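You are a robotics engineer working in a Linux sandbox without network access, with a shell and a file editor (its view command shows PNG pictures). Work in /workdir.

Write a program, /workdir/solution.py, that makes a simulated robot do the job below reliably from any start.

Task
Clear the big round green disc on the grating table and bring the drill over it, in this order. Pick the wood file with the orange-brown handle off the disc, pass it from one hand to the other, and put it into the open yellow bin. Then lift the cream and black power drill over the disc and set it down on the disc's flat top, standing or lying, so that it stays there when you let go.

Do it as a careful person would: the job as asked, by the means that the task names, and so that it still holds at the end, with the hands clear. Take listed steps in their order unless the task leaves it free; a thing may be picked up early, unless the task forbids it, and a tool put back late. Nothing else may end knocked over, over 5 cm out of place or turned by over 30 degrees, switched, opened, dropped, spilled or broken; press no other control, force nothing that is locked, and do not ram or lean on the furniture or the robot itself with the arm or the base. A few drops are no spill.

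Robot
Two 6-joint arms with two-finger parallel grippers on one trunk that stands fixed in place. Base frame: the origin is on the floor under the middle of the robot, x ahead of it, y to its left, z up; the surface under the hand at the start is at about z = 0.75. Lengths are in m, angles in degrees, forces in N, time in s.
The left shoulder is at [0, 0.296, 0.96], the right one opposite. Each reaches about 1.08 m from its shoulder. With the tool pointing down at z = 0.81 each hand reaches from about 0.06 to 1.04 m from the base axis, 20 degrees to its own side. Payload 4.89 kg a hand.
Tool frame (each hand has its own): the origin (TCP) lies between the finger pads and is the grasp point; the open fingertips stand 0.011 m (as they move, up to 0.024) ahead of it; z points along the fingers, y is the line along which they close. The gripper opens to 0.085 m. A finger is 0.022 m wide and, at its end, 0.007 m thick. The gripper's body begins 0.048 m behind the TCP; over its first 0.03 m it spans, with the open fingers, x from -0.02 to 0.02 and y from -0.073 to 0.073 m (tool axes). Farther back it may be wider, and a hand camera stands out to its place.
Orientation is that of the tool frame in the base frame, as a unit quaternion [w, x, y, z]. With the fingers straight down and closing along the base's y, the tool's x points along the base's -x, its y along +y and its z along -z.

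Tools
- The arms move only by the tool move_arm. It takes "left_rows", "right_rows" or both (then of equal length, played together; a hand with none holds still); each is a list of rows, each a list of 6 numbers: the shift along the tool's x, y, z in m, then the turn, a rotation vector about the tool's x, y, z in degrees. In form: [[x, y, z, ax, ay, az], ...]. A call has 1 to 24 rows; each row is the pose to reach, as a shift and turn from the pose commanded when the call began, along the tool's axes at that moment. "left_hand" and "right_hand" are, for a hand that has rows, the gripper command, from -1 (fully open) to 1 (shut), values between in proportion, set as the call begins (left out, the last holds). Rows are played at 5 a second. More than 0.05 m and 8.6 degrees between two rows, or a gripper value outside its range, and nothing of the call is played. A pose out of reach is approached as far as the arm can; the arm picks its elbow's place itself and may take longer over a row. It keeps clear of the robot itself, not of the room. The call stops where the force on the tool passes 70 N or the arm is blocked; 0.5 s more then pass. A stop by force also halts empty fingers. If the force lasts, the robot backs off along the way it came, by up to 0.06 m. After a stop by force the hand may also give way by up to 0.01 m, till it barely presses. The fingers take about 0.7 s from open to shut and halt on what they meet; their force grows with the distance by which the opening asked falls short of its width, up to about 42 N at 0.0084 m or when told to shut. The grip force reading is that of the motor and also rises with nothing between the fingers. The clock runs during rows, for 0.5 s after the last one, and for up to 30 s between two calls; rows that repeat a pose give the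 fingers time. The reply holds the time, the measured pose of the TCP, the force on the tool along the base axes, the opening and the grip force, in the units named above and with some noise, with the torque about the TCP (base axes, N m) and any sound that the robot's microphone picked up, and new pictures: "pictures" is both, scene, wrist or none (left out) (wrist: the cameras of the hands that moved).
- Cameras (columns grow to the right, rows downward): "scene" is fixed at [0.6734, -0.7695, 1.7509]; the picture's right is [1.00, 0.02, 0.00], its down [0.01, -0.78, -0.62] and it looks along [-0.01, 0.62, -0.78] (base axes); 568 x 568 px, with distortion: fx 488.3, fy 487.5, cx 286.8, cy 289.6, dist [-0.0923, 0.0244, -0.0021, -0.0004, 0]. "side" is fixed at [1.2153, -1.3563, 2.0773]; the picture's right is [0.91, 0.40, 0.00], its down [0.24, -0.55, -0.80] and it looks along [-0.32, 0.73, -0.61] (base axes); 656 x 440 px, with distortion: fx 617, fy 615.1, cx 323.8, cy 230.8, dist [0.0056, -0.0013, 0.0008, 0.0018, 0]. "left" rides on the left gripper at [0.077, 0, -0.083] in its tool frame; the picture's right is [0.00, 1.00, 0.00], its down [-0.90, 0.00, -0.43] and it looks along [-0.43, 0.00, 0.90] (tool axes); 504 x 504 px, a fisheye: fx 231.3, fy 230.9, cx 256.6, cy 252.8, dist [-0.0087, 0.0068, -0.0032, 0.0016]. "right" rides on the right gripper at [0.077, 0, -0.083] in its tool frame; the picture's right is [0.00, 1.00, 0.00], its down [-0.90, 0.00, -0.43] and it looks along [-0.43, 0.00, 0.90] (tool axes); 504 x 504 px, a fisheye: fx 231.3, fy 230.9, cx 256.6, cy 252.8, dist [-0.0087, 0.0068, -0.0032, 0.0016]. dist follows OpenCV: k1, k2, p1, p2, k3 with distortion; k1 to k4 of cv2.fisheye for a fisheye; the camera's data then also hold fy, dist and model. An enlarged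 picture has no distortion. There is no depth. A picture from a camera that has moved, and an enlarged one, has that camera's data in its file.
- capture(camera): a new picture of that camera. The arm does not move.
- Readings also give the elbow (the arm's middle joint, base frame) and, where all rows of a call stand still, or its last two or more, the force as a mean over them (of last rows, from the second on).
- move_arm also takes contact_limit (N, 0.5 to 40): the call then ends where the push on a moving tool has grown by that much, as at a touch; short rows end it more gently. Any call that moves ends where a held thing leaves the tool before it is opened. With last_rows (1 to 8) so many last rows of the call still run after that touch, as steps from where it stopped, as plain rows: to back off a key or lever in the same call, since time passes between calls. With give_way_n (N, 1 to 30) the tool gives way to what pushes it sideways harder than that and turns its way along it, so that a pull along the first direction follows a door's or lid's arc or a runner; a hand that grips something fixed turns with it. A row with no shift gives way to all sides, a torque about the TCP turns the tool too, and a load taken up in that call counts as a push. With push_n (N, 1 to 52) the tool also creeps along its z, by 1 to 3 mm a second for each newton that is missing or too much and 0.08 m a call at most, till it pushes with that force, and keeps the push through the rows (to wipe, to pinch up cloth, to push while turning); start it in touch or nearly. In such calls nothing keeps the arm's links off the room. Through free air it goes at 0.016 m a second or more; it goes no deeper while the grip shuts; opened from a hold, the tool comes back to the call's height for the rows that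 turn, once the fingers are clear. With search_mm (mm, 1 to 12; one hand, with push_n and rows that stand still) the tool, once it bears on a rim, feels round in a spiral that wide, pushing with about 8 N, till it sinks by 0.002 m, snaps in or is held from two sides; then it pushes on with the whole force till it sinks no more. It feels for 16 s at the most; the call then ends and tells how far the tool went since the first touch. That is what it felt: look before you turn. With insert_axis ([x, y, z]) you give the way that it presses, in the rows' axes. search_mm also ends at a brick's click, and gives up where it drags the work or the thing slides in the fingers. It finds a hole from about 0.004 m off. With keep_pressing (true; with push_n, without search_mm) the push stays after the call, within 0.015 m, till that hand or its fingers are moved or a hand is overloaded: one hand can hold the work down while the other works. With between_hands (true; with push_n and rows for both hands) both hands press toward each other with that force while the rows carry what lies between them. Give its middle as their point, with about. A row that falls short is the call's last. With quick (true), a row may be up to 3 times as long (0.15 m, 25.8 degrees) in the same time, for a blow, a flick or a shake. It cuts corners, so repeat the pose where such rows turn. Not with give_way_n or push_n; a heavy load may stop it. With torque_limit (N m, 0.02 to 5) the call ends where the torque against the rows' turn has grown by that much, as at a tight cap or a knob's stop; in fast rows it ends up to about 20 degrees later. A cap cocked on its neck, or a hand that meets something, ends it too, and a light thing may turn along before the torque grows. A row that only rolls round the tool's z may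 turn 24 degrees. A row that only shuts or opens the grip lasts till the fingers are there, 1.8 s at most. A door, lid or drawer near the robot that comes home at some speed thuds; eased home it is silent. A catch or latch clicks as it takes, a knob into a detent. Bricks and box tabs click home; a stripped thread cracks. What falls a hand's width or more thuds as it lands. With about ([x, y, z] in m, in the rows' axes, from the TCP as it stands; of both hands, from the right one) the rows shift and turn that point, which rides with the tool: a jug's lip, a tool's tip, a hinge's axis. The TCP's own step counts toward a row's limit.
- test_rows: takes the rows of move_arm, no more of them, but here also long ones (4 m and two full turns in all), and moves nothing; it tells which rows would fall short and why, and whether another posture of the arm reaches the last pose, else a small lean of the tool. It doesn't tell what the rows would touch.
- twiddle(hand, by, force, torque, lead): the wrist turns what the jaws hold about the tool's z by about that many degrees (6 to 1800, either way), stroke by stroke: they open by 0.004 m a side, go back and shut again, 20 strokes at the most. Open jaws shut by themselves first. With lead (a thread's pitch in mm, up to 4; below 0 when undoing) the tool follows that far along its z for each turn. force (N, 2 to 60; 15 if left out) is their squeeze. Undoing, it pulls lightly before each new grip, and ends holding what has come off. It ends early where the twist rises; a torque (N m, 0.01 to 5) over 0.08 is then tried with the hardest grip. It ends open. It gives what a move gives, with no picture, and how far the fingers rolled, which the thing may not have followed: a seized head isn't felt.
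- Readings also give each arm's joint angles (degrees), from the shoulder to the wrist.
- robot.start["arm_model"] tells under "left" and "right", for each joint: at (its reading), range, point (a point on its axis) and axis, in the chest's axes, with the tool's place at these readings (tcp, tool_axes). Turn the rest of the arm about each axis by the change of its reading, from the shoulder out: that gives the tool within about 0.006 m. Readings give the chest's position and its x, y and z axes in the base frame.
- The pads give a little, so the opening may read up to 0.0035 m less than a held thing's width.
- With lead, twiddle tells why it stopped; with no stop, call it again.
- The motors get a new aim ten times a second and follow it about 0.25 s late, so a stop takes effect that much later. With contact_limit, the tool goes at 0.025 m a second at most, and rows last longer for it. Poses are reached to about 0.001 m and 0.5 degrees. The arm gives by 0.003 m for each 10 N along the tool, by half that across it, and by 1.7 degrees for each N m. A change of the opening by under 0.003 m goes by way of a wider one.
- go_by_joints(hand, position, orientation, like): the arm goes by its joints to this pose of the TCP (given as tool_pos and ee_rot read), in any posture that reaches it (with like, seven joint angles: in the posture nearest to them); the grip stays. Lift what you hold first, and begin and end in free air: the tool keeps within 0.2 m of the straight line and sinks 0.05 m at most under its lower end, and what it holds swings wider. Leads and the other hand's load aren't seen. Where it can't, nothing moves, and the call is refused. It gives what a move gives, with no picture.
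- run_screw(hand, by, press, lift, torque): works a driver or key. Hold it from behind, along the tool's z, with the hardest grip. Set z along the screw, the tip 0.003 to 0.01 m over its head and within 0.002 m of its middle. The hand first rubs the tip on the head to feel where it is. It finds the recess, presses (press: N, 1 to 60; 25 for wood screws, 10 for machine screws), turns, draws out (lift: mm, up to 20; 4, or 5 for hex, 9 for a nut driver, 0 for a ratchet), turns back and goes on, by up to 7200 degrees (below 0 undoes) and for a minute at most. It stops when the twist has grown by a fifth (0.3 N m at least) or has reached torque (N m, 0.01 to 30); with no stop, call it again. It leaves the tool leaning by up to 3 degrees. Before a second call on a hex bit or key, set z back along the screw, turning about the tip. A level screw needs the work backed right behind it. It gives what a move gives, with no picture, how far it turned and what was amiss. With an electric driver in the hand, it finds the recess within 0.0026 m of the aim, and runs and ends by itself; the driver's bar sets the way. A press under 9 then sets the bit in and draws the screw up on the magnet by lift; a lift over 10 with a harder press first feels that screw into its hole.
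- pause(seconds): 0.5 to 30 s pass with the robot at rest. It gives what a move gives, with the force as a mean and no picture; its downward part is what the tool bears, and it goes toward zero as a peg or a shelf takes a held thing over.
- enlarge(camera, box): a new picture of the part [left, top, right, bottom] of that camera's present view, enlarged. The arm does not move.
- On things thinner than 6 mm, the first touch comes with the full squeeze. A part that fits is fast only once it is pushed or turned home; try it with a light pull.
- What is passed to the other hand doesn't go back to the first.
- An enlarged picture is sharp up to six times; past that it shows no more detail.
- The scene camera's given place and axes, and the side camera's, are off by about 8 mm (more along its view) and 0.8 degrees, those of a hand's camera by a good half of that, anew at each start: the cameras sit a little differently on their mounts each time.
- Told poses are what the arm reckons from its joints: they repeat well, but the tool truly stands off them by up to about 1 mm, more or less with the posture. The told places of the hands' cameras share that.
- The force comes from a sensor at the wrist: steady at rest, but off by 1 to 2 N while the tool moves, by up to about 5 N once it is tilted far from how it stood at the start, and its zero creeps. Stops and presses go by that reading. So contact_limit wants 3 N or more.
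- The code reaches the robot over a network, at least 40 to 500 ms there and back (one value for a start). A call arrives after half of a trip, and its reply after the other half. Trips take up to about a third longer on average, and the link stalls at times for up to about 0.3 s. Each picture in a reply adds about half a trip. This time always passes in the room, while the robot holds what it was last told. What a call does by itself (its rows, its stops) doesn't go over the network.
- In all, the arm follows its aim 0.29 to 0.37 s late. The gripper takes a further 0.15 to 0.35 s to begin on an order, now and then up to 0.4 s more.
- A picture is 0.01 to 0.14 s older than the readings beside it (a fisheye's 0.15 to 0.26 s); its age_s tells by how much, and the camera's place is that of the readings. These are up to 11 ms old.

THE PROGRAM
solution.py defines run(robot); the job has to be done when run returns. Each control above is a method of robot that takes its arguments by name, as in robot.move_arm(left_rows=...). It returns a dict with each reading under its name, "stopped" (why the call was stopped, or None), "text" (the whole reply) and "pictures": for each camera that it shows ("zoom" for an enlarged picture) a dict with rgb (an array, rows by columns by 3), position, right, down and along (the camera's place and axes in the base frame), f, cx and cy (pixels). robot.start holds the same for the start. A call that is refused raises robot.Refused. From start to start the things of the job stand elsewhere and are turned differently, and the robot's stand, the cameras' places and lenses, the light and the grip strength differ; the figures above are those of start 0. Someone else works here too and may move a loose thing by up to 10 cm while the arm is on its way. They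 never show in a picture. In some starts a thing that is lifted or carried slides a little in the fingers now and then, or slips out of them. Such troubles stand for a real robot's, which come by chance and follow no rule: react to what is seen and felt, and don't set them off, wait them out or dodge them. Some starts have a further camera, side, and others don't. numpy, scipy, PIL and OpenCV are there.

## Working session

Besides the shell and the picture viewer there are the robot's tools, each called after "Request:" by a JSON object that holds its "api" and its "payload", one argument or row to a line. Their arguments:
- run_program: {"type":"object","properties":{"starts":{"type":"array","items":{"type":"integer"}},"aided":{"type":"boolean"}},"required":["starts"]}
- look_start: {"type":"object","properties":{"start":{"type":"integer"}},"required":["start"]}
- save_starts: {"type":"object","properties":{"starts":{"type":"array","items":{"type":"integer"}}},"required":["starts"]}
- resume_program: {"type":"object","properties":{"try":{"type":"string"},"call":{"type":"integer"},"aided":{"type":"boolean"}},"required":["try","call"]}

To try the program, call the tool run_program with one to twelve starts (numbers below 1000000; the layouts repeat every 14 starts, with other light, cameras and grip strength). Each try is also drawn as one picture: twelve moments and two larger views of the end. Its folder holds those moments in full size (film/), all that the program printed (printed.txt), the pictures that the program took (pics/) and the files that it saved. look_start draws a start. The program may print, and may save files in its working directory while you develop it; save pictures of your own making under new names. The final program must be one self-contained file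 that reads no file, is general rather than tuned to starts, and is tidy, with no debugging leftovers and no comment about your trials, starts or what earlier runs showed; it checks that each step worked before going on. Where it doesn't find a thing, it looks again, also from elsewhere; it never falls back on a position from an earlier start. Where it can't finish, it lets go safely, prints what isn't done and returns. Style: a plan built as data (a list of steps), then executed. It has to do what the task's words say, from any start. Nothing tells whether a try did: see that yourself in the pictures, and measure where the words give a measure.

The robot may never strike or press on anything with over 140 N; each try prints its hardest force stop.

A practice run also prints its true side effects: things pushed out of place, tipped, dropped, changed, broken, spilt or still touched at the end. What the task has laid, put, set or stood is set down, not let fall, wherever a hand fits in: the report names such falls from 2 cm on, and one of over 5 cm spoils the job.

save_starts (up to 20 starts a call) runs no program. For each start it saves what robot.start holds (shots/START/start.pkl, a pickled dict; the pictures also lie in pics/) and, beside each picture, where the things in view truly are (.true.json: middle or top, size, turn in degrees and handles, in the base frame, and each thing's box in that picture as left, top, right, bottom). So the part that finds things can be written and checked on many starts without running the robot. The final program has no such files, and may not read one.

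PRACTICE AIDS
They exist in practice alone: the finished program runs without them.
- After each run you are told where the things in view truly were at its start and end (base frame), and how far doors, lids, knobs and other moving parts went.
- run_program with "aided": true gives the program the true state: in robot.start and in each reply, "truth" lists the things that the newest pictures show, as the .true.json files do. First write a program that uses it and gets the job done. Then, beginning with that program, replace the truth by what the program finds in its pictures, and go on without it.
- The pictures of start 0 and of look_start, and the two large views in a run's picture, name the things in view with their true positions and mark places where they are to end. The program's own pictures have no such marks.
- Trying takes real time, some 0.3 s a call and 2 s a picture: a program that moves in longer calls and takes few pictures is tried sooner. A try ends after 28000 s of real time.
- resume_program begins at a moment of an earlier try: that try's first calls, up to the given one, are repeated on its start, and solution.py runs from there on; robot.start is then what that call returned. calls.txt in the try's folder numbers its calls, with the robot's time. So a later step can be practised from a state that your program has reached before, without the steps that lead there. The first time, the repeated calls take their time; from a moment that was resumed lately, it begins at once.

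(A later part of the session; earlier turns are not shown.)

```bash
cd /workdir/dev; cat parts/p7_look.py
```

```text
# ---------------------------------------------------------------- looking round

CAMERA = np.array([0.077, 0, -0.083])
LOOKOUTS = [("right", downward(0.62, -0.4, 1.32)), ("left", downward(0.62, 0.2, 1.27)),
            ("left", downward(0.8, 0.3, 1.2)), ("right", downward(0.75, -0.1, 1.25)),
            ("left", downward(0.45, 0.0, 1.25)), ("right", downward(0.45, -0.7, 1.25))]


def glances(rig, thing=None):
    """Views that take no move."""
    return [rig.look(camera, thing) for camera in (*rig.fixed_cameras, *HANDS) if camera not in rig.held]


def lookouts(rig, thing=None):
    """Views of the workplace from one place above it after another."""
    for hand, pose in LOOKOUTS:
        if hand not in rig.held and rig.rate(hand, [pose], rig.rider(hand), 0.05) > NEVER and rig.has_way(hand, pose):
            rig.reach(hand, pose)
            yield rig.look(hand, thing)


def viewpoints(rig, hand, points, thing=None, distances=(0.33, 0.42), aim=0):
    """(merit, direction, tool pose) of the ways in which a hand's camera can look at some points.
    With aim 0 they lie ahead of the camera, beside the fingers. A loaded hand looks past its load."""
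    target, rider = points.mean(0), rig.rider(hand)
    directions = [(0, 0), *product((20, 40, 60), range(0, 360, 30))]
    for (tilt, heading), distance, skew in product(directions, distances, (-33, 33) if hand in rig.held else (0,)):
        way = carry(turn(UP, heading) @ turn(Y, tilt), -UP)
        eye = target - way * distance
        pose = frame(eye, x=rig.arms[hand].base - target, z=way) @ turn(X, skew) @ turn(Y, aim) @ shift(*-CAMERA)
        merit = rig.rate(hand, [pose], rider, 0.045)
        if merit > NEVER:
            lines = np.linspace(eye, points, 50)[:-2]
            covered = np.min(rig.distances(lines, rig.busy_partner(hand), thing), (0, 1)) < 0.004
            yield merit - 40 * covered.mean() - 30 * distance - 10 * gap(rig.pose(hand), pose)[0], way, pose


def inspect(rig, thing, pose, liking, hands=HANDS):
    """A view of the thing's place from close by, from a direction that `liking` rates well."""
    points = carry(pose, thing.middles)
    options = ranked((merit + liking(way) - 15 * (hand in rig.held), (hand, viewpoint))
                     for hand in hands if rig.holder(DRILL) != hand
                     for merit, way, viewpoint in viewpoints(rig, hand, points, thing))
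    hand, viewpoint = first((option for option in options[:25] if rig.has_way(*option)), f"look at the {thing.name}")
    rig.reach(hand, viewpoint)
    return rig.look(hand, thing)


def find_disc(rig):
    votes = 0
    for view in chain((rig.look(camera) for camera in rig.fixed_cameras), lookouts(rig)):
        votes = votes + disc_votes(view)
        middle = GROUND.reshape(-1, 2)[votes.argmax()]
        rival = votes[np.linalg.norm(GROUND - middle, axis=2) > 0.1].max()
        if view.fisheye and votes.max() > max(0.4, 1.3 * rival):
            rig.disc = np.append(middle, DISC_TOP)
            rig.giver, rig.taker = sorted(HANDS, key=lambda hand: np.linalg.norm(rig.arms[hand].base - rig.disc))
            return
    raise Setback("the disc is not to be seen")


def check_cameras(rig):
    """Find how each hand's camera sits, with the fingertips before the bright disc."""
    for hand in HANDS:
        rig.grip(hand, WIDE)
        spot = rig.disc + 0.04 * unit((rig.arms[hand].base - rig.disc) * (1, 1, 0))
        poses = ranked((merit - 15 * way[2], pose)
                       for merit, way, pose in viewpoints(rig, hand, spot[None], distances=(0.27,), aim=39))
        brightest, estimates = np.asarray(rig.robot.start["pictures"][hand]["rgb"], np.float32), [np.zeros(3)]
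        for pose in poses[:4]:
            rig.reach(hand, pose)
            view = rig.look(hand)
            view.rgb = brightest = np.maximum(brightest, view.rgb)
            offset = camera_offset(view, rig.pose(hand), rig.opening(hand))
            if offset is not None:
                estimates.append(offset + rig.camera_offsets.get(hand, 0))
                if np.linalg.norm(estimates[-1] - estimates[-2]) < 0.0012:
                    break
        rig.camera_offsets[hand] = estimates[-1]
        rig.park(hand)


def surface_under(rig, point):
    return DISC_TOP if np.linalg.norm((point - rig.disc)[:2]) < 0.28 else TABLE


def likely(rig, thing, views, near, rests):
    """Plausible matches for a thing in any of these views, the best and the nearest to a hint first."""
    def merit(match):
        distance = 0 if near is None else np.linalg.norm((thing.middle(match.pose) - near)[:2])
        return match.agreement * math.sqrt(match.shown) - 0.3 * max(distance - 0.2, 0)
    return ranked((merit(match), match) for view in views for match in search(thing, view, rig.disc, rests)
                  if match.agreement > 0.5 and match.shown > 0.25)


def guesses(rig, thing):
    """Poses at which the thing may be: where it was last known, then what the cameras suggest."""
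    near = rig.disc if thing is FILE else None
    if thing in rig.lying:
        near = thing.middle(rig.lying[thing])
        yield thing.rested(rig.lying[thing], surface_under(rig, near))
    for views in chain([glances(rig, thing)], ([view] for view in lookouts(rig, thing))):
        yield from (match.pose for match in likely(rig, thing, views, near, thing.rests)[:3])


def find(rig, thing):
    """Go and look at one guess after another until the thing is plainly seen."""
    disturbed = thing is not BIN and thing in rig.lying
    rests = thing.rests + FILE_LEANS if disturbed and thing is FILE else thing.rests
    visited = []
    for guess in guesses(rig, thing):
        spot = thing.middle(guess)
        if any(np.linalg.norm(spot - earlier) < 0.06 for earlier in visited):
            continue
        visited.append(spot)
        tried = [unit(spot - eye) for target, eye in rig.vain_looks if np.linalg.norm(spot - target) < 0.1]
        view = inspect(rig, thing, guess,
                       lambda way: -40 * abs(way[2] + 0.93) - 40 * sum(way @ each > 0.93 for each in tried))
        matches = likely(rig, thing, [view], spot, rests)
        if matches and (disturbed or np.linalg.norm(thing.middle(matches[0].pose) - spot) > 0.1):
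            matches = from_two_sides(rig, thing, view, matches[:5])
        if matches and matches[0].agreement > RECOGNISED and matches[0].shown > 0.5:
            rig.lying[thing] = matches[0].pose
            rig.missing.remove(thing)
            rig.vain_looks.clear()
            return
        rig.vain_looks.append((spot, view.position))
    raise Setback(f"the {thing.name} is not to be seen")


def from_two_sides(rig, thing, view, matches):
    """Check matches from another side as well, which also tells whether the thing leans on something."""
    pose = matches[0].pose
    before = unit(thing.middle(pose) - view.position)
    views = [view, inspect(rig, thing, pose, lambda way: -100 * abs(tilt_between(way, before)[1] / 35 - 1) - 20 * way[2])]
    options = []
    for match in matches:
        level = thing.levelled(match.pose, surface_under(rig, thing.middle(match.pose)))
        options.append((0.06, refine(thing, views, level)))
        if thing is not BIN:
            pivot = match.pose @ shift(*thing.mass_centre)
            options.append((0, refine(thing, views, match.pose, BUT_ROLL if thing is FILE else ANY_WAY, pivot, 0.06)))
    return ranked((match.agreement + bonus, match) for bonus, match in options
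                  if thing.lowest(match.pose)[2] > TABLE - 0.04)


def find_missing(rig):
    for hand in HANDS:
        if hand not in rig.held:
            rig.grip(hand, WIDE)
    for thing in (BIN, DRILL, FILE):
        if thing in rig.missing:
            find(rig, thing)


def recheck(rig, thing, view):
    """Take the thing's pose afresh from a view; it must still be about where it was."""
    match = refine(thing, [view], rig.lying[thing])
    if match.agreement < STILL_THERE or thing.moved(match.pose, rig.lying[thing]) > 0.035:
        rig.missing.add(thing)
        raise Setback(f"the {thing.name} is not where it was")
    rig.lying[thing] = match.pose


def measure_hold(rig, hand, views, holds=None):
    """Fit to the views how the load sits in the hand. `holds` are the guesses, the likeliest first."""
    load, tool = rig.held[hand], rig.pose(hand)

    def fitted(guesses):
        matches = (refine(load.thing, views, tool @ hold, IN_JAWS, tool, firmness=2 if views[1:] else 6)
                   for hold in guesses)
        return ranked((match.agreement - 0.015 * order, match) for order, match in enumerate(matches))[0]

    match = fitted(holds or [load.hold])
    if match.agreement < RECOGNISED and views[1:]:
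        match = fitted(turn(Y, swing) @ inverse(tool) @ match.pose for swing in (0, -25, 25, -50, 50, -75, 75))
    if match.agreement > 0.5:
        rig.held[hand] = load._replace(hold=inverse(tool) @ match.pose)


def own_view(rig, hand):
    """The hand's view of its load. The taker has the file's handle in front of its fingers."""
    thing = rig.held[hand].thing
    return rig.look(hand, thing, fingers_hide=thing is DRILL or hand == rig.giver)


def measure_from_side(rig, hand):
    """Let the other hand look at the load from the side, where a swing shows best."""
    thing, across = rig.held[hand].thing, rig.pose(hand)[:3, 1]
    side_view = inspect(rig, thing, rig.where(thing), lambda way: 50 * abs(way @ across), [other(hand)])
    measure_hold(rig, hand, [own_view(rig, hand), side_view])
```

```bash
cd /workdir/dev; sed -n 1,330p parts/p8_job.py
```

```text
# ---------------------------------------------------------------- picking up and setting down

def close_in(rig, hand, thing, grip, opening, standoffs):
    """Bring the open hand near a grip (given in the thing's frame), looking again at each standoff."""
    rig.reach(hand, backed(rig.lying[thing] @ grip, standoffs[0]), margin=0.04)
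    recheck(rig, thing, rig.look(hand, thing))
    rig.grip(hand, opening)
    for standoff in standoffs[1:]:
        if rig.move(hand, backed(rig.lying[thing] @ grip, standoff), touch=8):
            abandon(rig, hand, thing, opening)
        recheck(rig, thing, rig.look(hand, thing))
    return rig.lying[thing] @ grip


def abandon(rig, hand, thing, opening):
    rig.draw_back(hand, opening, 0.08)
    if thing in rig.lying:
        rig.missing.add(thing)
    raise Setback(f"the {hand} hand missed the {thing.name}")


def set_down(rig, hand, poses, hover):
    """Take the load to the first of these poses that has a way to it, lower it until the surface
    bears it, let go and draw back."""
    thing = rig.held[hand].thing
    goals = (pose @ inverse(rig.held[hand].hold) for pose in islice(poses, 25))
    goal = first((goal for goal in goals if rig.has_way(hand, raised(goal, hover))), f"set the {thing.name} down")
    surface = surface_under(rig, thing.middle(goal @ rig.held[hand].hold))
    rig.reach(hand, raised(goal, hover))
    hanging = rig.upward_force(hand)
    if not rig.move(hand, raised(goal, -0.02), touch=12 if thing is DRILL else 4):
        raise Setback(f"there is nothing under the {thing.name}")
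    if thing is DRILL:
        straighten(rig, hand)
        for _ in range(8):
            borne = DRILL_WEIGHT - (rig.upward_force(hand) - hanging)
            if abs(borne) < 3.5:
                break
            rig.move(hand, raised(rig.pose(hand), -0.0003 * borne))
    load = rig.held.pop(hand)
    rig.lying[thing] = thing.levelled(rig.pose(hand) @ load.hold, surface)
    rig.draw_back(hand, min(load.width + 0.03, WIDE), 0.10)
    recheck(rig, thing, rig.look(hand, thing))


def straighten(rig, hand):
    """If the drill has swung in the fingers, tip it level about the edge that it stands on."""
    if other(hand) in rig.held:
        return
    measure_from_side(rig, hand)
    pose = rig.where(DRILL)
    axis, angle = DRILL.levelling(pose)
    for share in (1, 0.7, 0.4) if angle > 4 else ():
        keys = [raised(about(DRILL.lowest(pose), turn(axis, angle * part)) @ rig.pose(hand), 0.004)
                for part in np.linspace(0, share, 5)]
        if rig.rate(hand, keys, rig.rider(hand, load=None), 0.005) > NEVER:
            rig.move(hand, *keys, speed=0.3)
            rig.move(hand, raised(rig.pose(hand), -0.02), touch=12)
            return


def places(rig, hand, load, pose, spots, yaws):
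    """(merit, pose) for setting a load, which is now at this pose, down with its middle over some spot."""
    thing, rider = load.thing, rig.rider(hand, load.width, load)
    for roll in (0, -35, 35) if thing is FILE else (0,):
        level = thing.levelled(pose @ turn(X, roll), 0)
        middle = thing.middle(level) * (1, 1, 0)
        for spot, yaw in product(spots, yaws):
            place = shift(*spot[:2], surface_under(rig, spot)) @ turn(UP, yaw) @ shift(*-middle) @ level
            tool = place @ inverse(load.hold)
            merit = rig.rate(hand, [raised(tool, 0.06), tool, backed(tool, 0.1)], rider, -0.006, ignore=thing)
            if merit > NEVER and (thing is FILE or rig.arms[hand].ease([pose @ inverse(load.hold), tool]) > 0):
                yield merit - 0.05 * abs(yaw) - 0.2 * abs(roll), place


def round_about(point, radii):
    return [point, *(point + carry(turn(UP, heading), X * radius)
                     for radius, heading in product(radii, range(0, 360, 45)))]


def put_aside(rig, hand):
    """Set a load down wherever there is room for it."""
    load = rig.held[hand]
    pose = rig.where(load.thing)
    anchors = [rig.disc, *(thing.middle(at) for thing, at in rig.lying.items())]
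    spots = [spot for anchor in anchors for spot in round_about(anchor, (0.07, 0.14))]
    set_down(rig, hand, ranked(places(rig, hand, load, pose, spots, range(-180, 180, 30))), 0.05)


def first_or_regrip(rig, hand, options, purpose):
    """The best of the options. If there is none, the load is put aside to be gripped anew."""
    choices = ranked(options)
    if not choices:
        put_aside(rig, hand)
    return first(choices, purpose)


# ---------------------------------------------------------------- the file

# The way into the bin: the file's slope, how far it is held back, and its height over the floor.
BIN_WAY = ((10, 0.03, 0.28), (10, 0.03, 0.17), (20, 0.035, 0.10), (20, 0.003, 0.06), (18, 0, 0.003), (4, 0, 0.002))

# The taker's grips at the root of the blade, with their merits: on its flats, or on its edges.
BLADE_GRIPS = [(merit, BLADE @ turn(X, roll) @ downward(0.016, 0, 0) @ turn(Y, -5) @ shift(0, 0, -0.008))
               for merit, roll in ((0, 90), (0, -90), (-20, 0), (-20, 180))]


def chord(hold):
    """In the tool frame: the middle of the held file, x along it away from the camera, z to the wrist."""
    ends = carry(hold, [(0, 0, 0), FILE_TIP])
    along = ends[1] - ends[0]
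    return frame(ends.mean(0), x=-UP, z=-along * np.sign(along[0])) @ turn(X + UP, 180)


def bin_ways(rig, load):
    """Tool poses that take the held file slantwise down onto either diagonal of the bin's floor."""
    to_tool = inverse(chord(load.hold))
    outline = carry(to_tool @ load.hold, FILE.corners)
    _, tip = finger_state(load.width)
    low_points = np.vstack([carry(load.hold, FILE.corners),
                            block((-0.011, -load.width / 2 - 0.007, tip), (0.011, load.width / 2 + 0.007, tip))])
    for side in (1, -1):
        headings = [turn(UP, 90 + side * yaw) for yaw in np.arange(20, 40, 0.25)]
        heading = min(headings, key=lambda each: (np.ptp(carry(each, outline), axis=0)[:2] - BIN_INSIDE).max())
        laid = carry(heading, outline) * (1, 1, 0)
        centred = rig.lying[BIN] @ shift(*-(laid.min(0) + laid.max(0)) / 2) @ heading
        keys = []
        for slope, back, height in BIN_WAY:
            tool = centred @ shift(-back, 0, 0) @ turn(Y, slope) @ turn(X, 0.7 * side * slope) @ to_tool
            keys.append(raised(tool, TABLE + BIN_FLOOR + height - carry(tool, low_points)[:, 2].min()))
        yield keys


def room_over_bin(rig, drill):
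    """The clearance between the drill at this pose and the taker on its best way into the bin."""
    load = rig.held.get(rig.taker)
    if load is None or load.thing is not FILE:
        load = Load(FILE, inverse(BLADE_GRIPS[0][1]), 0.005)
    rider, rooms = rig.rider(rig.taker, load.width, load), []
    for keys in bin_ways(rig, load):
        path = thread(keys)
        if rig.arms[rig.taker].ease(path) > 4:
            spheres = placed(path, rider)
            rooms.append((DRILL.distance(drill, spheres[..., :3]) - spheres[..., 3]).min())
    return max(rooms, default=np.inf)


def within_bin(rig, points, height):
    x, y, z = carry(inverse(rig.lying[BIN]) @ rig.lying[FILE], points).T
    return np.all((abs(x) < BIN_INSIDE[0] / 2 + 0.008) & (abs(y) < BIN_INSIDE[1] / 2 + 0.008) & (z < height))


def file_in_bin(rig):
    return rig.passed and FILE in rig.lying and within_bin(rig, FILE.mass_centre, BIN_RIM - 0.02)


def file_sticks_out(rig):
    return file_in_bin(rig) and not within_bin(rig, [(0.02, 0, 0), (0.22, 0, 0)], BIN_RIM)


def file_grips(rig):
    """(merit, (hand, grip in the file's frame)). The giver takes the file by its handle. Once it has
    been passed, the taker is preferred, and best takes it by the root of its blade."""
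    pose = rig.lying[FILE]
    square = about(FILE.middle(pose), turn(*FILE.levelling(pose)).T)
    level = inverse(square) @ pose
    ways = [(0, rig.giver, 0.05, 3)]
    if rig.passed:
        ways += [(90, rig.taker, 0.136, -8), (60, rig.taker, 0.06, 0), (50, rig.taker, 0.185, 0)]
    for (merit, hand, along, side), facing, pitch, roll in product(ways, (1, -1), range(-40, 41, 10), (0, 12, -12, 28, -28)):
        point = carry(level, (along, 0, 0) if along < 0.12 else carry(BLADE, (along - 0.12, 0, 0)))
        tool = backed(square @ frame(point, x=level[:3, 0] * facing, z=-UP) @ turn(X, roll) @ turn(Y, pitch), 0.011)
        merit += rig.rate(hand, sweep(backed(tool, 0.016), backed(tool, 0.1)), rig.rider(hand, 0.055), 0.002, ignore=FILE)
        yield merit + side * facing - 0.4 * abs(pitch) - 0.5 * abs(roll), (hand, inverse(pose) @ tool)


def pick_file(rig):
    hand, grip = first(ranked(file_grips(rig)), "grip the file")
    tool = close_in(rig, hand, FILE, grip, 0.055, (0.09, 0.03))
    touched = rig.move(hand, backed(tool, -0.009), touch=5)
    rig.move(hand, backed(rig.pose(hand), 0.005) if touched else tool)
    recheck(rig, FILE, rig.look(hand, FILE))
    if gap(rig.pose(hand), rig.lying[FILE] @ grip)[0] > 0.015 or not rig.seize(hand, FILE, 0.002, 0.036):
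        abandon(rig, hand, FILE, 0.055)
    rig.move(hand, backed(rig.pose(hand), 0.06))
    if rig.held[hand].width < 0.021:
        measure_blade_hold(rig, hand, [own_view(rig, hand)])


def measure_blade_hold(rig, hand, views):
    """The pads turn the blade onto its flats or its edges; the views tell which way up."""
    load = rig.held[hand] = rig.held[hand]._replace(width=rig.opening(hand))
    blade = load.hold @ BLADE
    root, along = blade[:3, 3] * (1, 0, 1), blade[:3, 0] * (1, 0, 1)
    normal = Y if load.width < 0.011 else np.cross(along, Y)
    normals = sorted((normal, -normal), key=lambda each: -each @ blade[:3, 2])
    measure_hold(rig, hand, views, [frame(root, along, each) @ inverse(BLADE) for each in normals])


def taker_grips(rig, tool, load):
    """(merit, grip) for the taker while the giver is at this pose."""
    partner, rider = rig.body(rig.giver, tool, load=False), rig.rider(rig.taker, 0.04)
    links = rig.arms[rig.giver].links(tool)
    for merit, grip in BLADE_GRIPS:
        taking = tool @ load.hold @ grip
        if taking[2, 2] < -0.2:
            mine = rig.arms[rig.taker].links(taking)
            apart = (sphere_distance(mine[:, :3], links) - mine[:, 3]).min()
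            yield (merit + 200 * min(apart, 0.12)
                   + rig.rate(rig.taker, [taking, backed(taking, 0.12)], rider, 0.012, partner)), grip


def pass_file(rig):
    """The giver holds the file out over the disc, and the taker takes it by the blade."""
    giver, taker = rig.giver, rig.taker
    load, rider = rig.held[giver], rig.rider(giver)
    towards = unit((rig.arms[taker].base - rig.disc) * (1, 1, 0))
    options = []
    for lead, yaw, roll in product((0.12, 0.18), range(0, 360, 15), (-45, -30, 30, 45)):
        tool = shift(*rig.disc + lead * towards + 0.14 * UP) @ turn(UP, yaw) @ turn(X, roll) @ inverse(chord(load.hold))
        merit = rig.rate(giver, [tool, backed(tool, 0.1)], rider, 0.04) - 60 * lead - 0.02 * gap(rig.pose(giver), tool)[1]
        if merit > NEVER:
            options += [(merit + extra, (tool, grip)) for extra, grip in taker_grips(rig, tool, load)]
    tool, grip = first_or_regrip(rig, giver, options, "pass the file")
    rig.reach(giver, tool)
    rig.grip(taker, WIDE)
    rig.reach(taker, backed(rig.where(FILE) @ grip, 0.12))
    measure_hold(rig, giver, [own_view(rig, giver), rig.look(taker, FILE)])
    grip = first(ranked(taker_grips(rig, rig.pose(giver), rig.held[giver])), "take the file as it is held")
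    rig.grip(taker, 0.04)
    rig.reach(taker, backed(rig.where(FILE) @ grip, 0.06), margin=0.025)
    if rig.move(taker, rig.where(FILE) @ grip, touch=6) or not rig.seize(taker, FILE, 0.002, 0.022):
        abandon(rig, taker, FILE, 0.04)
    rig.passed = True
    rig.draw_back(giver, 0.06, 0.1)
    measure_blade_hold(rig, taker, [own_view(rig, taker), rig.look(giver, FILE)])


def bin_file(rig):
    """Go down into the bin by stages, looking at each; lay the file on its floor and see that it lies there."""
    hand = rig.taker

    def way():
        options = [(rig.rate(hand, thread(keys), rig.rider(hand), -0.004), keys) for keys in bin_ways(rig, rig.held[hand])]
        return first_or_regrip(rig, hand, options, "bring the file into the bin")

    def look_at_bin():
        view = own_view(rig, hand)
        recheck(rig, BIN, view.behind(placed(rig.where(FILE), FILE.spheres + (0, 0, 0, 0.004)),
                                      placed(rig.pose(hand), hand_outline(rig.opening(hand)))))
        return view

    rig.reach(hand, way()[0])
    held = refine(FILE, [look_at_bin()], rig.where(FILE), BUT_ROLL, rig.pose(hand), firmness=5)
    if held.agreement < RECOGNISED or FILE.moved(held.pose, rig.where(FILE)) > 0.009 or rig.file_caught:
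        measure_from_side(rig, hand)
    rig.reach(hand, way()[1])
    look_at_bin()
    keys = way()
    rig.file_caught = rig.move(hand, *keys[2:], touch=4) and rig.pose(hand)[2, 3] > keys[-1][2, 3] + 0.018
    if rig.file_caught:
        rig.move(hand, *[key for key in keys[:1:-1] if key[2, 3] > rig.pose(hand)[2, 3]], keys[1])
        raise Setback("the file met something on its way into the bin")
    inside = own_view(rig, hand)
    if colour_maps(inside.rgb)[YELLOW, :int(inside.centre[1])].mean() < 0.3:
        rig.move(hand, *keys[:0:-1])
        rig.missing.add(BIN)
        raise Setback("the bin is not round the file")
    load = rig.held.pop(hand)
    rig.lying[FILE] = FILE.levelled(rig.pose(hand) @ load.hold, TABLE + BIN_FLOOR)
    rig.draw_back(hand, load.width + 0.019, 0.08)
    rig.move(hand, raised(rig.pose(hand), 0.12))
    rig.grip(hand, WIDE)
    for thing in (BIN, FILE):
        recheck(rig, thing, rig.look(hand, thing))


# ---------------------------------------------------------------- the drill

def drill_grips(pose):
    """(merit, grip in the drill's frame): on its barrel if it stands, on its handle if it lies."""
    if pose[2, 2] > 0.7:
        for tilt, facing in product(range(-45, 50, 5), (1, -1)):
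            sine, cosine = math.sin(math.radians(tilt)), math.cos(math.radians(tilt))
            fingertips = (0.0215 + 0.011 * cosine, 0, 0.1905 - 0.011 * abs(sine))
            yield 5 * facing - 0.3 * abs(tilt - 25), backed(frame(fingertips, -facing * X, (-sine, 0, -cosine)), 0.0194)
    else:
        for facing, pitch, roll in product((1, -1), range(-45, 46, 15), range(-30, 31, 15)):
            grip = frame((-0.004, 0, 0.108), x=facing * UP, z=-Y * np.sign(pose[2, 1]))
            yield -0.3 * abs(pitch) - 0.6 * abs(roll), grip @ turn(X, roll) @ turn(Y, pitch) @ shift(0, 0, -0.003)


def drill_plans(rig, pose, destinations, hands):
    """Each (hand, grip) by which the drill can be taken from this pose to a destination, the best first."""
    options = []
    for hand, (merit, grip) in product(hands, drill_grips(pose)):
        rider = rig.rider(hand, WIDE, None)
        if (DRILL.distance(inverse(grip), rider[:, :3]) - rider[:, 3]).min() > 0.006:
            keys = [pose @ grip, backed(pose @ grip, 0.1), raised(pose @ grip, 0.03)]
            options.append((merit + 10 * (hand == rig.giver) + rig.rate(hand, keys, rider, 0.002, ignore=DRILL),
                            (hand, grip)))
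    return ((hand, grip) for hand, grip in ranked(options)
            if exists(destinations(rig, hand, Load(DRILL, inverse(grip), 0.058), pose)))


def nearest_places(rig, hand, load, pose, point, radii):
    options = places(rig, hand, load, pose, round_about(point, radii), range(-90, 91, 15))
    return ranked((merit - 100 * np.linalg.norm((DRILL.middle(place) - point)[:2]), place) for merit, place in options)


def disc_places(rig, hand, load, pose):
    return nearest_places(rig, hand, load, pose, rig.disc, (0.05, 0.1))


def handy_places(rig, hand, load, pose):
    """Places near the drill where it is clear of the bin and from where it can go to the disc."""
    for place in nearest_places(rig, hand, load, pose, DRILL.middle(pose), (0.04, 0.08, 0.14)):
        if ((file_in_bin(rig) or room_over_bin(rig, place) > 0.035)
                and exists(drill_plans(rig, place, disc_places, [rig.giver]))):
            yield place


def move_drill(rig, destinations, hover):
    """Pick the drill up, unless it is held, and set it down at the best of its destinations."""
    if not rig.holder(DRILL):
        free = [hand for hand in HANDS if hand not in rig.held]
        hand, grip = first(drill_plans(rig, rig.lying[DRILL], destinations, free), "move the drill")
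        rig.grip(hand, WIDE)
        tool = close_in(rig, hand, DRILL, grip, WIDE, (0.10, 0.035, 0))
        if gap(rig.pose(hand), tool)[0] > 0.012 or not rig.seize(hand, DRILL, 0.03, 0.066):
```

```bash
cd /workdir/dev; sed -n '331,$p' parts/p8_job.py
```

```text
            abandon(rig, hand, DRILL, WIDE)
        rig.move(hand, raised(rig.pose(hand), 0.025), speed=0.2)
    hand = rig.holder(DRILL)
    set_down(rig, hand, destinations(rig, hand, rig.held[hand], rig.where(DRILL)), hover)


def shift_drill(rig):
    move_drill(rig, handy_places, 0.025)


def drill_to_disc(rig):
    if DRILL in rig.lying and not exists(drill_plans(rig, rig.lying[DRILL], disc_places, HANDS)):
        shift_drill(rig)
    move_drill(rig, disc_places, 0.055)
    rig.drill_set = True


def drill_on_disc(rig):
    return (DRILL in rig.lying and rig.drill_set
            and np.linalg.norm((DRILL.middle(rig.lying[DRILL]) - rig.disc)[:2]) < 0.15)


# ---------------------------------------------------------------- the plan

def withdraw(rig):
    for hand in HANDS:
        rig.park(hand)


# A step is tried until it is done or has had so many setbacks. Only a needed one then ends the job.
Step = namedtuple("Step", "name action done patience needed", defaults=(6, True))

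PLAN = [
    Step("find the disc", find_disc, lambda rig: rig.disc is not None),
    Step("check the hands' cameras", check_cameras, lambda rig: len(rig.camera_offsets) == len(HANDS)),
    Step("find the bin, the file and the drill", find_missing, lambda rig: not rig.missing),
    Step("make room over the bin", shift_drill,
         lambda rig: file_in_bin(rig) or (DRILL in rig.lying and room_over_bin(rig, rig.lying[DRILL]) > 0.015)),
    Step("pick up the file", pick_file, lambda rig: rig.holder(FILE) or file_in_bin(rig)),
    Step("pass the file", pass_file, lambda rig: rig.passed and rig.holder(FILE) != rig.giver),
    Step("put the file into the bin", bin_file, file_in_bin),
    Step("take the file up again if it sticks out", pick_file, lambda rig: not file_sticks_out(rig), 2, False),
    Step("set the drill on the disc", drill_to_disc, drill_on_disc),
    Step("take the hands away", withdraw, lambda rig: all(map(rig.is_parked, HANDS))),
]


def give_up(rig, step):
    for hand in HANDS:
        try:
            if hand in rig.held:
                put_aside(rig, hand)
            rig.park(hand)
        except Setback as setback:
            print(f"While letting go: {setback}")
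    print("Not done:", "; ".join(each.name for each in PLAN[PLAN.index(step):] if each.needed))


def run(robot):
    rig, setbacks = Rig(robot), Counter()

    def due(step):
        return not step.done(rig) and (step.needed or setbacks[step] < step.patience)

    while step := next(filter(due, PLAN), None):
        if setbacks[step] == step.patience:
            return give_up(rig, step)
        try:
            step.action(rig)
            if not step.done(rig):
                raise Setback("it has not turned out as it should")
        except Setback as setback:
            print(f"Setback in '{step.name}': {setback}")
            setbacks[step] += 1
    print("Done: the file is in the bin and the drill is on the disc.")
```

```bash
cd /workdir/dev; for f in trailer.py drop.py k_bin.py k_drill.py ed.py lg.sh rp.py mock.py; do echo "#### $f"; cat $f; done; ls /workdir /workdir/runs 2>/dev/null | head -80
```

```text
#### trailer.py


# ================= development logging
import builtins, pickle, sys, time, traceback
np.set_printoptions(precision=3, suppress=True, linewidth=200)
_log = open('log.txt', 'w') if not globals().get('OFFLINE') else sys.stdout
_S = {'n': 0, 'rig': None, 'rec': []}
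def L(*a): builtins.print('[%d %.0f]' % (_S['n'], _S['rig'].now['clock'] if _S['rig'] else 0), *a, file=_log, flush=True)
def print(*a):
    if _log is not sys.stdout: builtins.print('[%d]' % _S['n'], *a)
    L('##', *a)
def P(T): return '%s %s' % (T[:3, 3].round(4).tolist(), Rotation.from_matrix(T[:3, :3]).as_euler('xyz', degrees=True).round(1).tolist())
class _Proxy:
    def __init__(s, robot, replay=(), hook=None):
        s.r, s.Refused, s.replay, s.hook = robot, robot.Refused, list(replay), hook
        s.start = s.replay.pop(0)[2] if s.replay else robot.start
        s.f = open('rec.pkl', 'wb') if not globals().get('OFFLINE') else None
        s.save('start', {}, s.start)
    def save(s, name, kw, r):
        if s.f: pickle.dump((name, kw, dict(r)), s.f); s.f.flush()
    def __getattr__(s, name):
        def f(**kw):
            if s.replay:
                n, k, r = s.replay.pop(0)
                if n != name: L('REPLAY MISMATCH', n, name)
            else:
                r = (s.hook and s.hook(s, name, kw)) or getattr(s.r, name)(**kw)
                for t in r.get('truth') or ():
                    if 'centre' in t: _S.setdefault('truth', {})[t['name']] = t
            _S['n'] += 1; s.save(name, kw, r)
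            extra = [l for l in r['text'].split('\n') if l.startswith(('heard', 'stopped'))]
            if extra: L('  >>', [e[:90] for e in extra], [(r[h + '_contact_force'], r[h + '_grip_width']) for h in HANDS if h + '_rows' in kw])
            return r
        return f
def _wrap(name, after):
    f = globals()[name]
    def g(*a, **k):
        try: r = f(*a, **k)
        except Setback:
            after(None, *a); raise
        after(r, *a); return r
    globals()[name] = g
_refine = refine
def refine(thing, views, pose, *a, **k):
    m = _refine(thing, views, pose, *a, **k); _S['rec'].append((m, pose))
    if k.get('firmness') == 5: L(' detector %.2f moved %.1f' % (m.agreement, 1000 * thing.moved(m.pose, pose)))
    return m
def _rc(r, rig, thing, view):
    m, p = _S['rec'][-1]; L(' recheck', thing.name, 'agr %.2f shown %.2f moved %.1f' % (m.agreement, m.shown, 1000 * thing.moved(m.pose, p)), P(m.pose))
_wrap('recheck', _rc)
def _mh(r, rig, hand, views, *a):
    h = rig.held[hand]; ms = [m for m, p in _S['rec'] if np.allclose(m.pose, rig.where(h.thing), atol=1e-6)]
    L(' hold', hand, h.thing.name, 'agr %.2f' % ms[-1].agreement if ms else 'KEPT', P(h.hold), 'w', rig.opening(hand)); _S['rec'].clear()
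_wrap('measure_hold', _mh)
_wrap('likely', lambda r, rig, thing, views, *a: L(' likely', thing.name, len(views), [('%.2f/%.2f' % (m.agreement, m.shown), thing.middle(m.pose).round(3).tolist(), round(math.degrees(math.atan2(m.pose[1, 0], m.pose[0, 0])))) for m in (r or [])[:3]]))
_wrap('from_two_sides', lambda r, rig, thing, *a: r and L(' two sides', ['%.2f' % m.agreement for m in r], '%.2f' % r[0].shown, P(r[0].pose)))
_wrap('camera_offset', lambda r, *a: L(' offset', None if r is None else (1000 * r).round(1)))
def _found(r, rig, thing):
    t = _S.get('truth', {}).get({FILE: 'wood file', BIN: 'parts bin', DRILL: 'power drill'}[thing])
    if thing in rig.lying and _S['n'] > 36 and t:
        L(' found' if thing not in rig.missing else ' NOT found', thing.name, carry(rig.lying[thing], {FILE: (0.1225, 0, 0), BIN: (0, 0, 0.062), DRILL: (0, 0, 0.138)}[thing]).round(3).tolist(), 'truth', t['centre'], t['yaw'], t['tilt'], t['foot_top_z'])
_wrap('find', _found)
def _step(st):
    def act(rig):
        _S['rig'] = rig; _S['step'] = st.name; t = time.process_time(); L('STEP', st.name)
        st.action(rig); L('  ok cpu %.1f' % (time.process_time() - t), *(['disc', rig.disc] if st.action is find_disc else []))
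    return st._replace(action=act)
PLAN[:] = [_step(s) for s in PLAN]
_run = run
def _load(f, n):
    out = []
    with open(f, 'rb') as h:
        while len(out) <= n:
            try: out.append(pickle.load(h))
            except EOFError: break
    return out
def run(robot):
    try: _run(_Proxy(robot, _load(*globals()['RESUME']) if globals().get('RESUME') else (), globals().get('HOOK')))
    except Exception:
        L(traceback.format_exc()); raise
#### drop.py

import random
_R = random.Random()
_T = {'left': DROPS[:]}
def HOOK(proxy, name, kw):
    """DROPS: list of (thing, test(rig, pose of thing)) -> open the fingers at the first row that passes"""
    rig = _S['rig']
    if name != 'move_arm' or not _T['left'] or rig is None: return None
    h = 'left' if 'left_rows' in kw else 'right'
    thing, test = _T['left'][0]
    if rig.holder(thing) != h or h + '_hand' in kw: return None
    rows = kw[h + '_rows']
    for i, r in enumerate(rows):
        p = rig.pose(h) @ shift(*r[:3]) @ turn(r[3:], np.linalg.norm(r[3:])) @ rig.held[h].hold
        if test(rig, p):
            _T['left'].pop(0); L('  DROP', thing.name, P(p))
            proxy.r.move_arm(**{h + '_rows': rows[:i + 1]})
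            r = dict(proxy.r.move_arm(**{h + '_rows': [[0] * 6] * 5, h + '_hand': -1}))
            r['stopped'] = 'the held thing left the tool'
            return r
#### k_bin.py

import random
_d = random.choice([0.03, 0.05, 0.07, 0.1, 0.14, 0.2])
DROPS = [(FILE, lambda rig, p: 'into the bin' in _S['step'] and np.linalg.norm((FILE.middle(p) - rig.lying[BIN][:3, 3])[:2]) < _d)]
#### k_drill.py

import random
_d = random.choice([0.02, 0.06, 0.12, 0.2, -0.12, -0.05])
DROPS = [(DRILL, lambda rig, p: p[2, 3] > TABLE + _d if _d > 0 else np.linalg.norm((DRILL.middle(p) - rig.disc)[:2]) < -_d)]
#### ed.py
def sub(f,a,b):
    f='/workdir/dev/parts/'+f
    s=open(f).read(); assert s.count(a)==1,(f,a,s.count(a)); open(f,'w').write(s.replace(a,b))
def cut(f,a,b,new):
    """replace from the start of a up to (not including) b"""
    f='/workdir/dev/parts/'+f
    s=open(f).read(); assert s.count(a)==1,(f,a,s.count(a)); i=s.index(a); j=s.index(b,i+1) if b else len(s); open(f,'w').write(s[:i]+new+s[j:])
#### lg.sh
#!/bin/bash
cut -c1-${W:-170} /workdir/runs/$1/log.txt | grep -v -E "likely|offset| ok "
#### rp.py
import glob,json,sys,pickle,io,os
OFFLINE=True
for f in sorted(glob.glob('/workdir/dev/parts/p[0-9]*.py')): exec(compile(open(f).read(),f,'exec'))
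exec(compile(open('/workdir/dev/trailer.py').read(),'trailer','exec'))
class End(BaseException): pass
class Dead:
    class Refused(Exception): pass
    def __getattr__(s,n): raise End()
VIEWS={}
_look=Rig.look
def _lk(s,camera,*a,**k):
    v=_look(s,camera,*a,**k); v.tools={h:s.pose(h) for h in HANDS}; v.held=dict(s.held); v.lying=dict(s.lying); v.camera=camera; VIEWS[_S['n']]=v; return v
Rig.look=_lk
def replay(run_dir,n=9999,quiet=True):
    """replay the first n calls; returns the rig as it stands when call n+1 is asked for"""
    global _log
    _log=io.StringIO() if quiet else sys.stdout; old=sys.stdout; sys.stdout=_log; _S['n']=0; VIEWS.clear()
    try: _run(_Proxy(Dead(),_load('/workdir/runs/%s/rec.pkl'%run_dir,n)))
    except End: pass
    finally: sys.stdout=old
    _log=sys.stdout
    return _S['rig']
pr=builtins.print
def mont(ims,nc,out='/workdir/dev/m1.png'):
    ims=list(ims)
    while len(ims)%nc: ims.append(ims[0]*0)
    cv2.imwrite(out,np.vstack([np.hstack(ims[i:i+nc]) for i in range(0,len(ims),nc)]))
def raw(v,size=400): return cv2.resize(np.clip(v.rgb,0,255).astype(np.uint8)[:,:,::-1],(size,size),interpolation=cv2.INTER_AREA)
def show(v,thing,P,margin=0.02,size=400):
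    w=Window(v,thing,P,margin,size); im=np.clip(w.rgb,0,255).astype(np.uint8)[:,:,::-1].copy(); d=w.draw(P)
    im[~w.seen]=im[~w.seen]//2+np.array([40,0,40],np.uint8)
    e=cv2.morphologyEx(d,cv2.MORPH_GRADIENT,np.ones((2,2)))>0; im[e]=(0,255,0); return im
def showmap(v,thing,P,margin=0.02,size=400):
    w=Window(v,thing,P,margin,size); m=w.maps
    im=np.full((size,size,3),110.0)
    for c,col in ((BLACK,(0,0,0)),(CREAM,(255,255,255)),(YELLOW,(0,255,255)),(WARM,(0,0,255))): im+=(np.array(col)-im)*m[c][...,None]
    return im.astype(np.uint8)
#### mock.py
import glob,json,sys,pickle,io
OFFLINE=True
for f in sorted(glob.glob('/workdir/dev/parts/p[0-9]*.py')): exec(compile(open(f).read(),f,'exec'))
def tpose(T,n):
    t=T[n]
    if n=='wood file': return shift(*t['centre'][:2],DISC_TOP)@turn(UP,t['yaw'])@shift(-0.1225,0,0)@FILE.rests[0]
    return shift(*t['centre'][:2],0.75)@turn(UP,t['yaw'])
class Mock:
    class Refused(Exception): pass
    def __init__(s,i,hook=None):
        s.start=pickle.load(open('/workdir/shots/%d/start.pkl'%i,'rb')); T={}
        for f in glob.glob('/workdir/shots/%d/pics/*.true.json'%i): T.update({t['name']:t for t in json.load(open(f))['things']})
        s.disc=np.array(T['green disc top']['top']); s.T={FILE:tpose(T,'wood file'),BIN:tpose(T,'parts bin'),DRILL:tpose(T,'power drill')}
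        r=Rig(s); s.arms=r.arms; s.P={h:r.pose(h) for h in HANDS}; s.w={h:0.085 for h in HANDS}; s.att={}; s.clock=0; s.n=0; s.notes=[]; s.hook=hook; s.pics=0; s.low={}
    def surf(s,p,th=None):
        if np.linalg.norm((p-s.disc)[:2])<0.25: return DISC_TOP
        return TABLE
    def pen(s,h):
        if h in s.att:
            th,hold=s.att[h]; c=th.lowest(s.P[h]@hold)
        else:
            c=carry(s.P[h],block((-0.011,-s.w[h]/2-0.007,finger_state(s.w[h])[1]),(0.011,s.w[h]/2+0.007,finger_state(s.w[h])[1]))); c=c[c[:,2].argmin()]
        return s.surf(c)-c[2]
    def reply(s,stopped=None,**k):
        s.n+=1; r=dict(stopped=stopped,text='stopped '+stopped if stopped else '',clock=s.clock,pictures={})
        for h in HANDS:
            q=Rotation.from_matrix(s.P[h][:3,:3]).as_quat(); f=3300*max(s.pen(h),0)-(17.5 if s.att.get(h,(0,))[0] is DRILL else 0)
            r.update({h+'_ee_rot':[q[3],*q[:3]],h+'_tool_pos':s.P[h][:3,3].tolist(),h+'_grip_width':s.w[h],h+'_contact_force':[0,0,f]})
        r.update(k); return r
    def pause(s,seconds): s.clock+=seconds; return s.reply()
    def capture(s,camera):
        p=dict(s.start['pictures'][camera]); s.clock+=0.5; s.pics+=1
        if camera in HANDS:
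            R=s.P[camera][:3,:3]; p.update(position=carry(s.P[camera],CAMERA),right=R@Y,down=R@unit([-.9,0,-.43]),along=R@unit([-.43,0,.9]))
            if np.linalg.norm((inverse(s.T[BIN])@s.P[camera])[:3,3])<0.07: p['rgb']=np.zeros_like(p['rgb'])+np.array([150,120,10],np.uint8)
        return s.reply(pictures={camera:p})
    def body(s,h):
        j,e,l=s.arms[h].posture(s.P[h][None]); b=[l[0],placed(s.P[h],hand_spheres(s.w[h]))]
        if h in s.att and not (other(h) in s.att and s.att[other(h)][0] is s.att[h][0]): b.append(placed(s.P[h]@s.att[h][1],s.att[h][0].spheres))
        return j[0],e[0],np.vstack(b)
    def check(s,h):
        j,e,b=s.body(h); carried=[a[0] for a in s.att.values()]
        d={'ease':e/1000,'disc':(disc_distance(b[:,:3]-s.disc)-b[:,3]).min()+0.003,'arm':(sphere_distance(b[:,:3],s.body(other(h))[2])-b[:,3]).min()}
        for th,p in s.T.items():
            if th not in carried: d[th.name]=(th.distance(p,b[:,:3])-b[:,3]).min()
        for k,v in d.items():
            if round(1000*v)<s.low.get(k,(9999,))[0]: s.low[k]=(round(1000*v),s.n+1)
        return j
    def move_arm(s,contact_limit=None,**k):
        h='left' if 'left_rows' in k else 'right'; rows=np.array(k[h+'_rows'],float); assert 1<=len(rows)<=24
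        s.clock+=0.7
        if h+'_hand' in k:
            assert -1<=k[h+'_hand']<=1; w=(1-k[h+'_hand'])/2*0.085
            if w>s.w[h] and h in s.att:
                th=s.att.pop(h)[0]
                if not s.att or th is DRILL: 
                    fall=th.lowest(s.T[th])[2]-s.surf(th.middle(s.T[th])); s.notes.append('rel %s %.0f'%(th.name,1000*fall)); s.T[th]=raised(s.T[th],-min(fall,0))
            if w<0.002:
                for th in (FILE,DRILL):
                    if th.distance(s.T[th],carry(s.P[h],[(0,0,0.01)]))[0]<0.005:
                        s.att[h]=(th,inverse(s.P[h])@s.T[th]); x=carry(inverse(s.T[th]),s.P[h][:3,3])[0]; w=0.058 if th is DRILL else 0.029 if x<0.09 else 0.018 if x<0.12 else 0.005
            s.w[h]=w
        A=s.P[h]; last=np.eye(4); j0=s.check(h)
        for r in rows:
            D=shift(*r[:3])@turn(r[3:],np.linalg.norm(r[3:])); d,a=gap(last,D)
            if d>0.05 or a>8.6: raise s.Refused('row too long')
            for t in (np.linspace(0,1,2+int(d/0.001))[1:] if contact_limit else (1,)):
                E=D.copy(); E[:3,3]=last[:3,3]*(1-t)+t*D[:3,3]; s.P[h]=A@E
                if h in s.att: s.T[s.att[h][0]]=s.P[h]@s.att[h][1]
                if contact_limit and s.pen(h)>0.0005: return s.reply('changed by as much as was asked')
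            last=D; s.clock+=max(0.2,d/0.025 if contact_limit else 0); j=s.check(h)
            if abs(j[5]-j0[5])>60: s.notes.append('WRAP')
            j0=j
            if s.hook and s.hook(s,h): return s.reply('the held thing left the tool')
        return s.reply()
M=None
def vis(thing,views):
    pts=carry(M.T[thing],thing.middles); return max((v.project(pts)[1]&(disc_distance(np.linspace(v.position,pts,40)[:-1]-M.disc).min(0)>0)).mean() for v in views)
def refine(thing,views,pose,freedom=None,pivot=None,reach=0.03,firmness=0):
    ok=thing.moved(pose,M.T[thing])<0.06 and vis(thing,views)>0.2
    return Match(M.T[thing].copy(),0.9,vis(thing,views)) if ok else Match(pose,0.2,1)
def search(thing,view,disc,rests): return [Match(M.T[thing].copy(),0.9,1)] if vis(thing,[view])>0.6 else []
def disc_votes(view): return 0.5*np.exp(-np.sum((GROUND-M.disc[:2])**2,2)/0.001)
def camera_offset(*a): return np.zeros(3)
exec(compile(open('/workdir/dev/trailer.py').read(),'trailer','exec'))
def trial(i,hook=None,prep=None,verbose=False):
    global M,_log
    M=Mock(i,hook); _log=sys.stdout if verbose else io.StringIO(); _S['n']=0; t=time.process_time(); old=sys.stdout; sys.stdout=_log
    if prep: prep(M)
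    try: run(M)
    except Exception as e: L('## CRASH',repr(e))
    sys.stdout=old
    msgs=[] if verbose else [l.split('##')[1][:95] for l in _log.getvalue().split('\n') if '##' in l and 'Done' not in l]
    room='ROOM' if not verbose and 'STEP make room' in _log.getvalue() else ''
    builtins.print(i,'t%.0f cpu%.0f calls%d pics%d'%(M.clock,time.process_time()-t,M.n,M.pics),room,' '.join('%s%s@%d'%(k,*v) for k,v in M.low.items()),M.notes,msgs if len(msgs)<5 else msgs[:3]+msgs[-1:],flush=True)
if __name__=='__main__':
    for i in map(int,sys.argv[1:]): trial(i,verbose=len(sys.argv)==2)
/workdir:
dev
pics
runs
shots
solution.py
start0

/workdir/runs:
002_start13
003_start13
004_start13
005_start0
006_start0
006_start1
007_start10
007_start11
007_start12
007_start13
007_start2
007_start3
007_start4
007_start5
007_start6
007_start7
007_start8
007_start9
008_start0
009_start0
010_start0
011_start28
012_start29
012_start30
012_start31
012_start32
012_start33
012_start34
012_start35
012_start36
012_start37
012_start38
012_start39
012_start41
013_start31
013_start36
014_start42
014_start45
014_start46
014_start49
014_start53
014_start55
```

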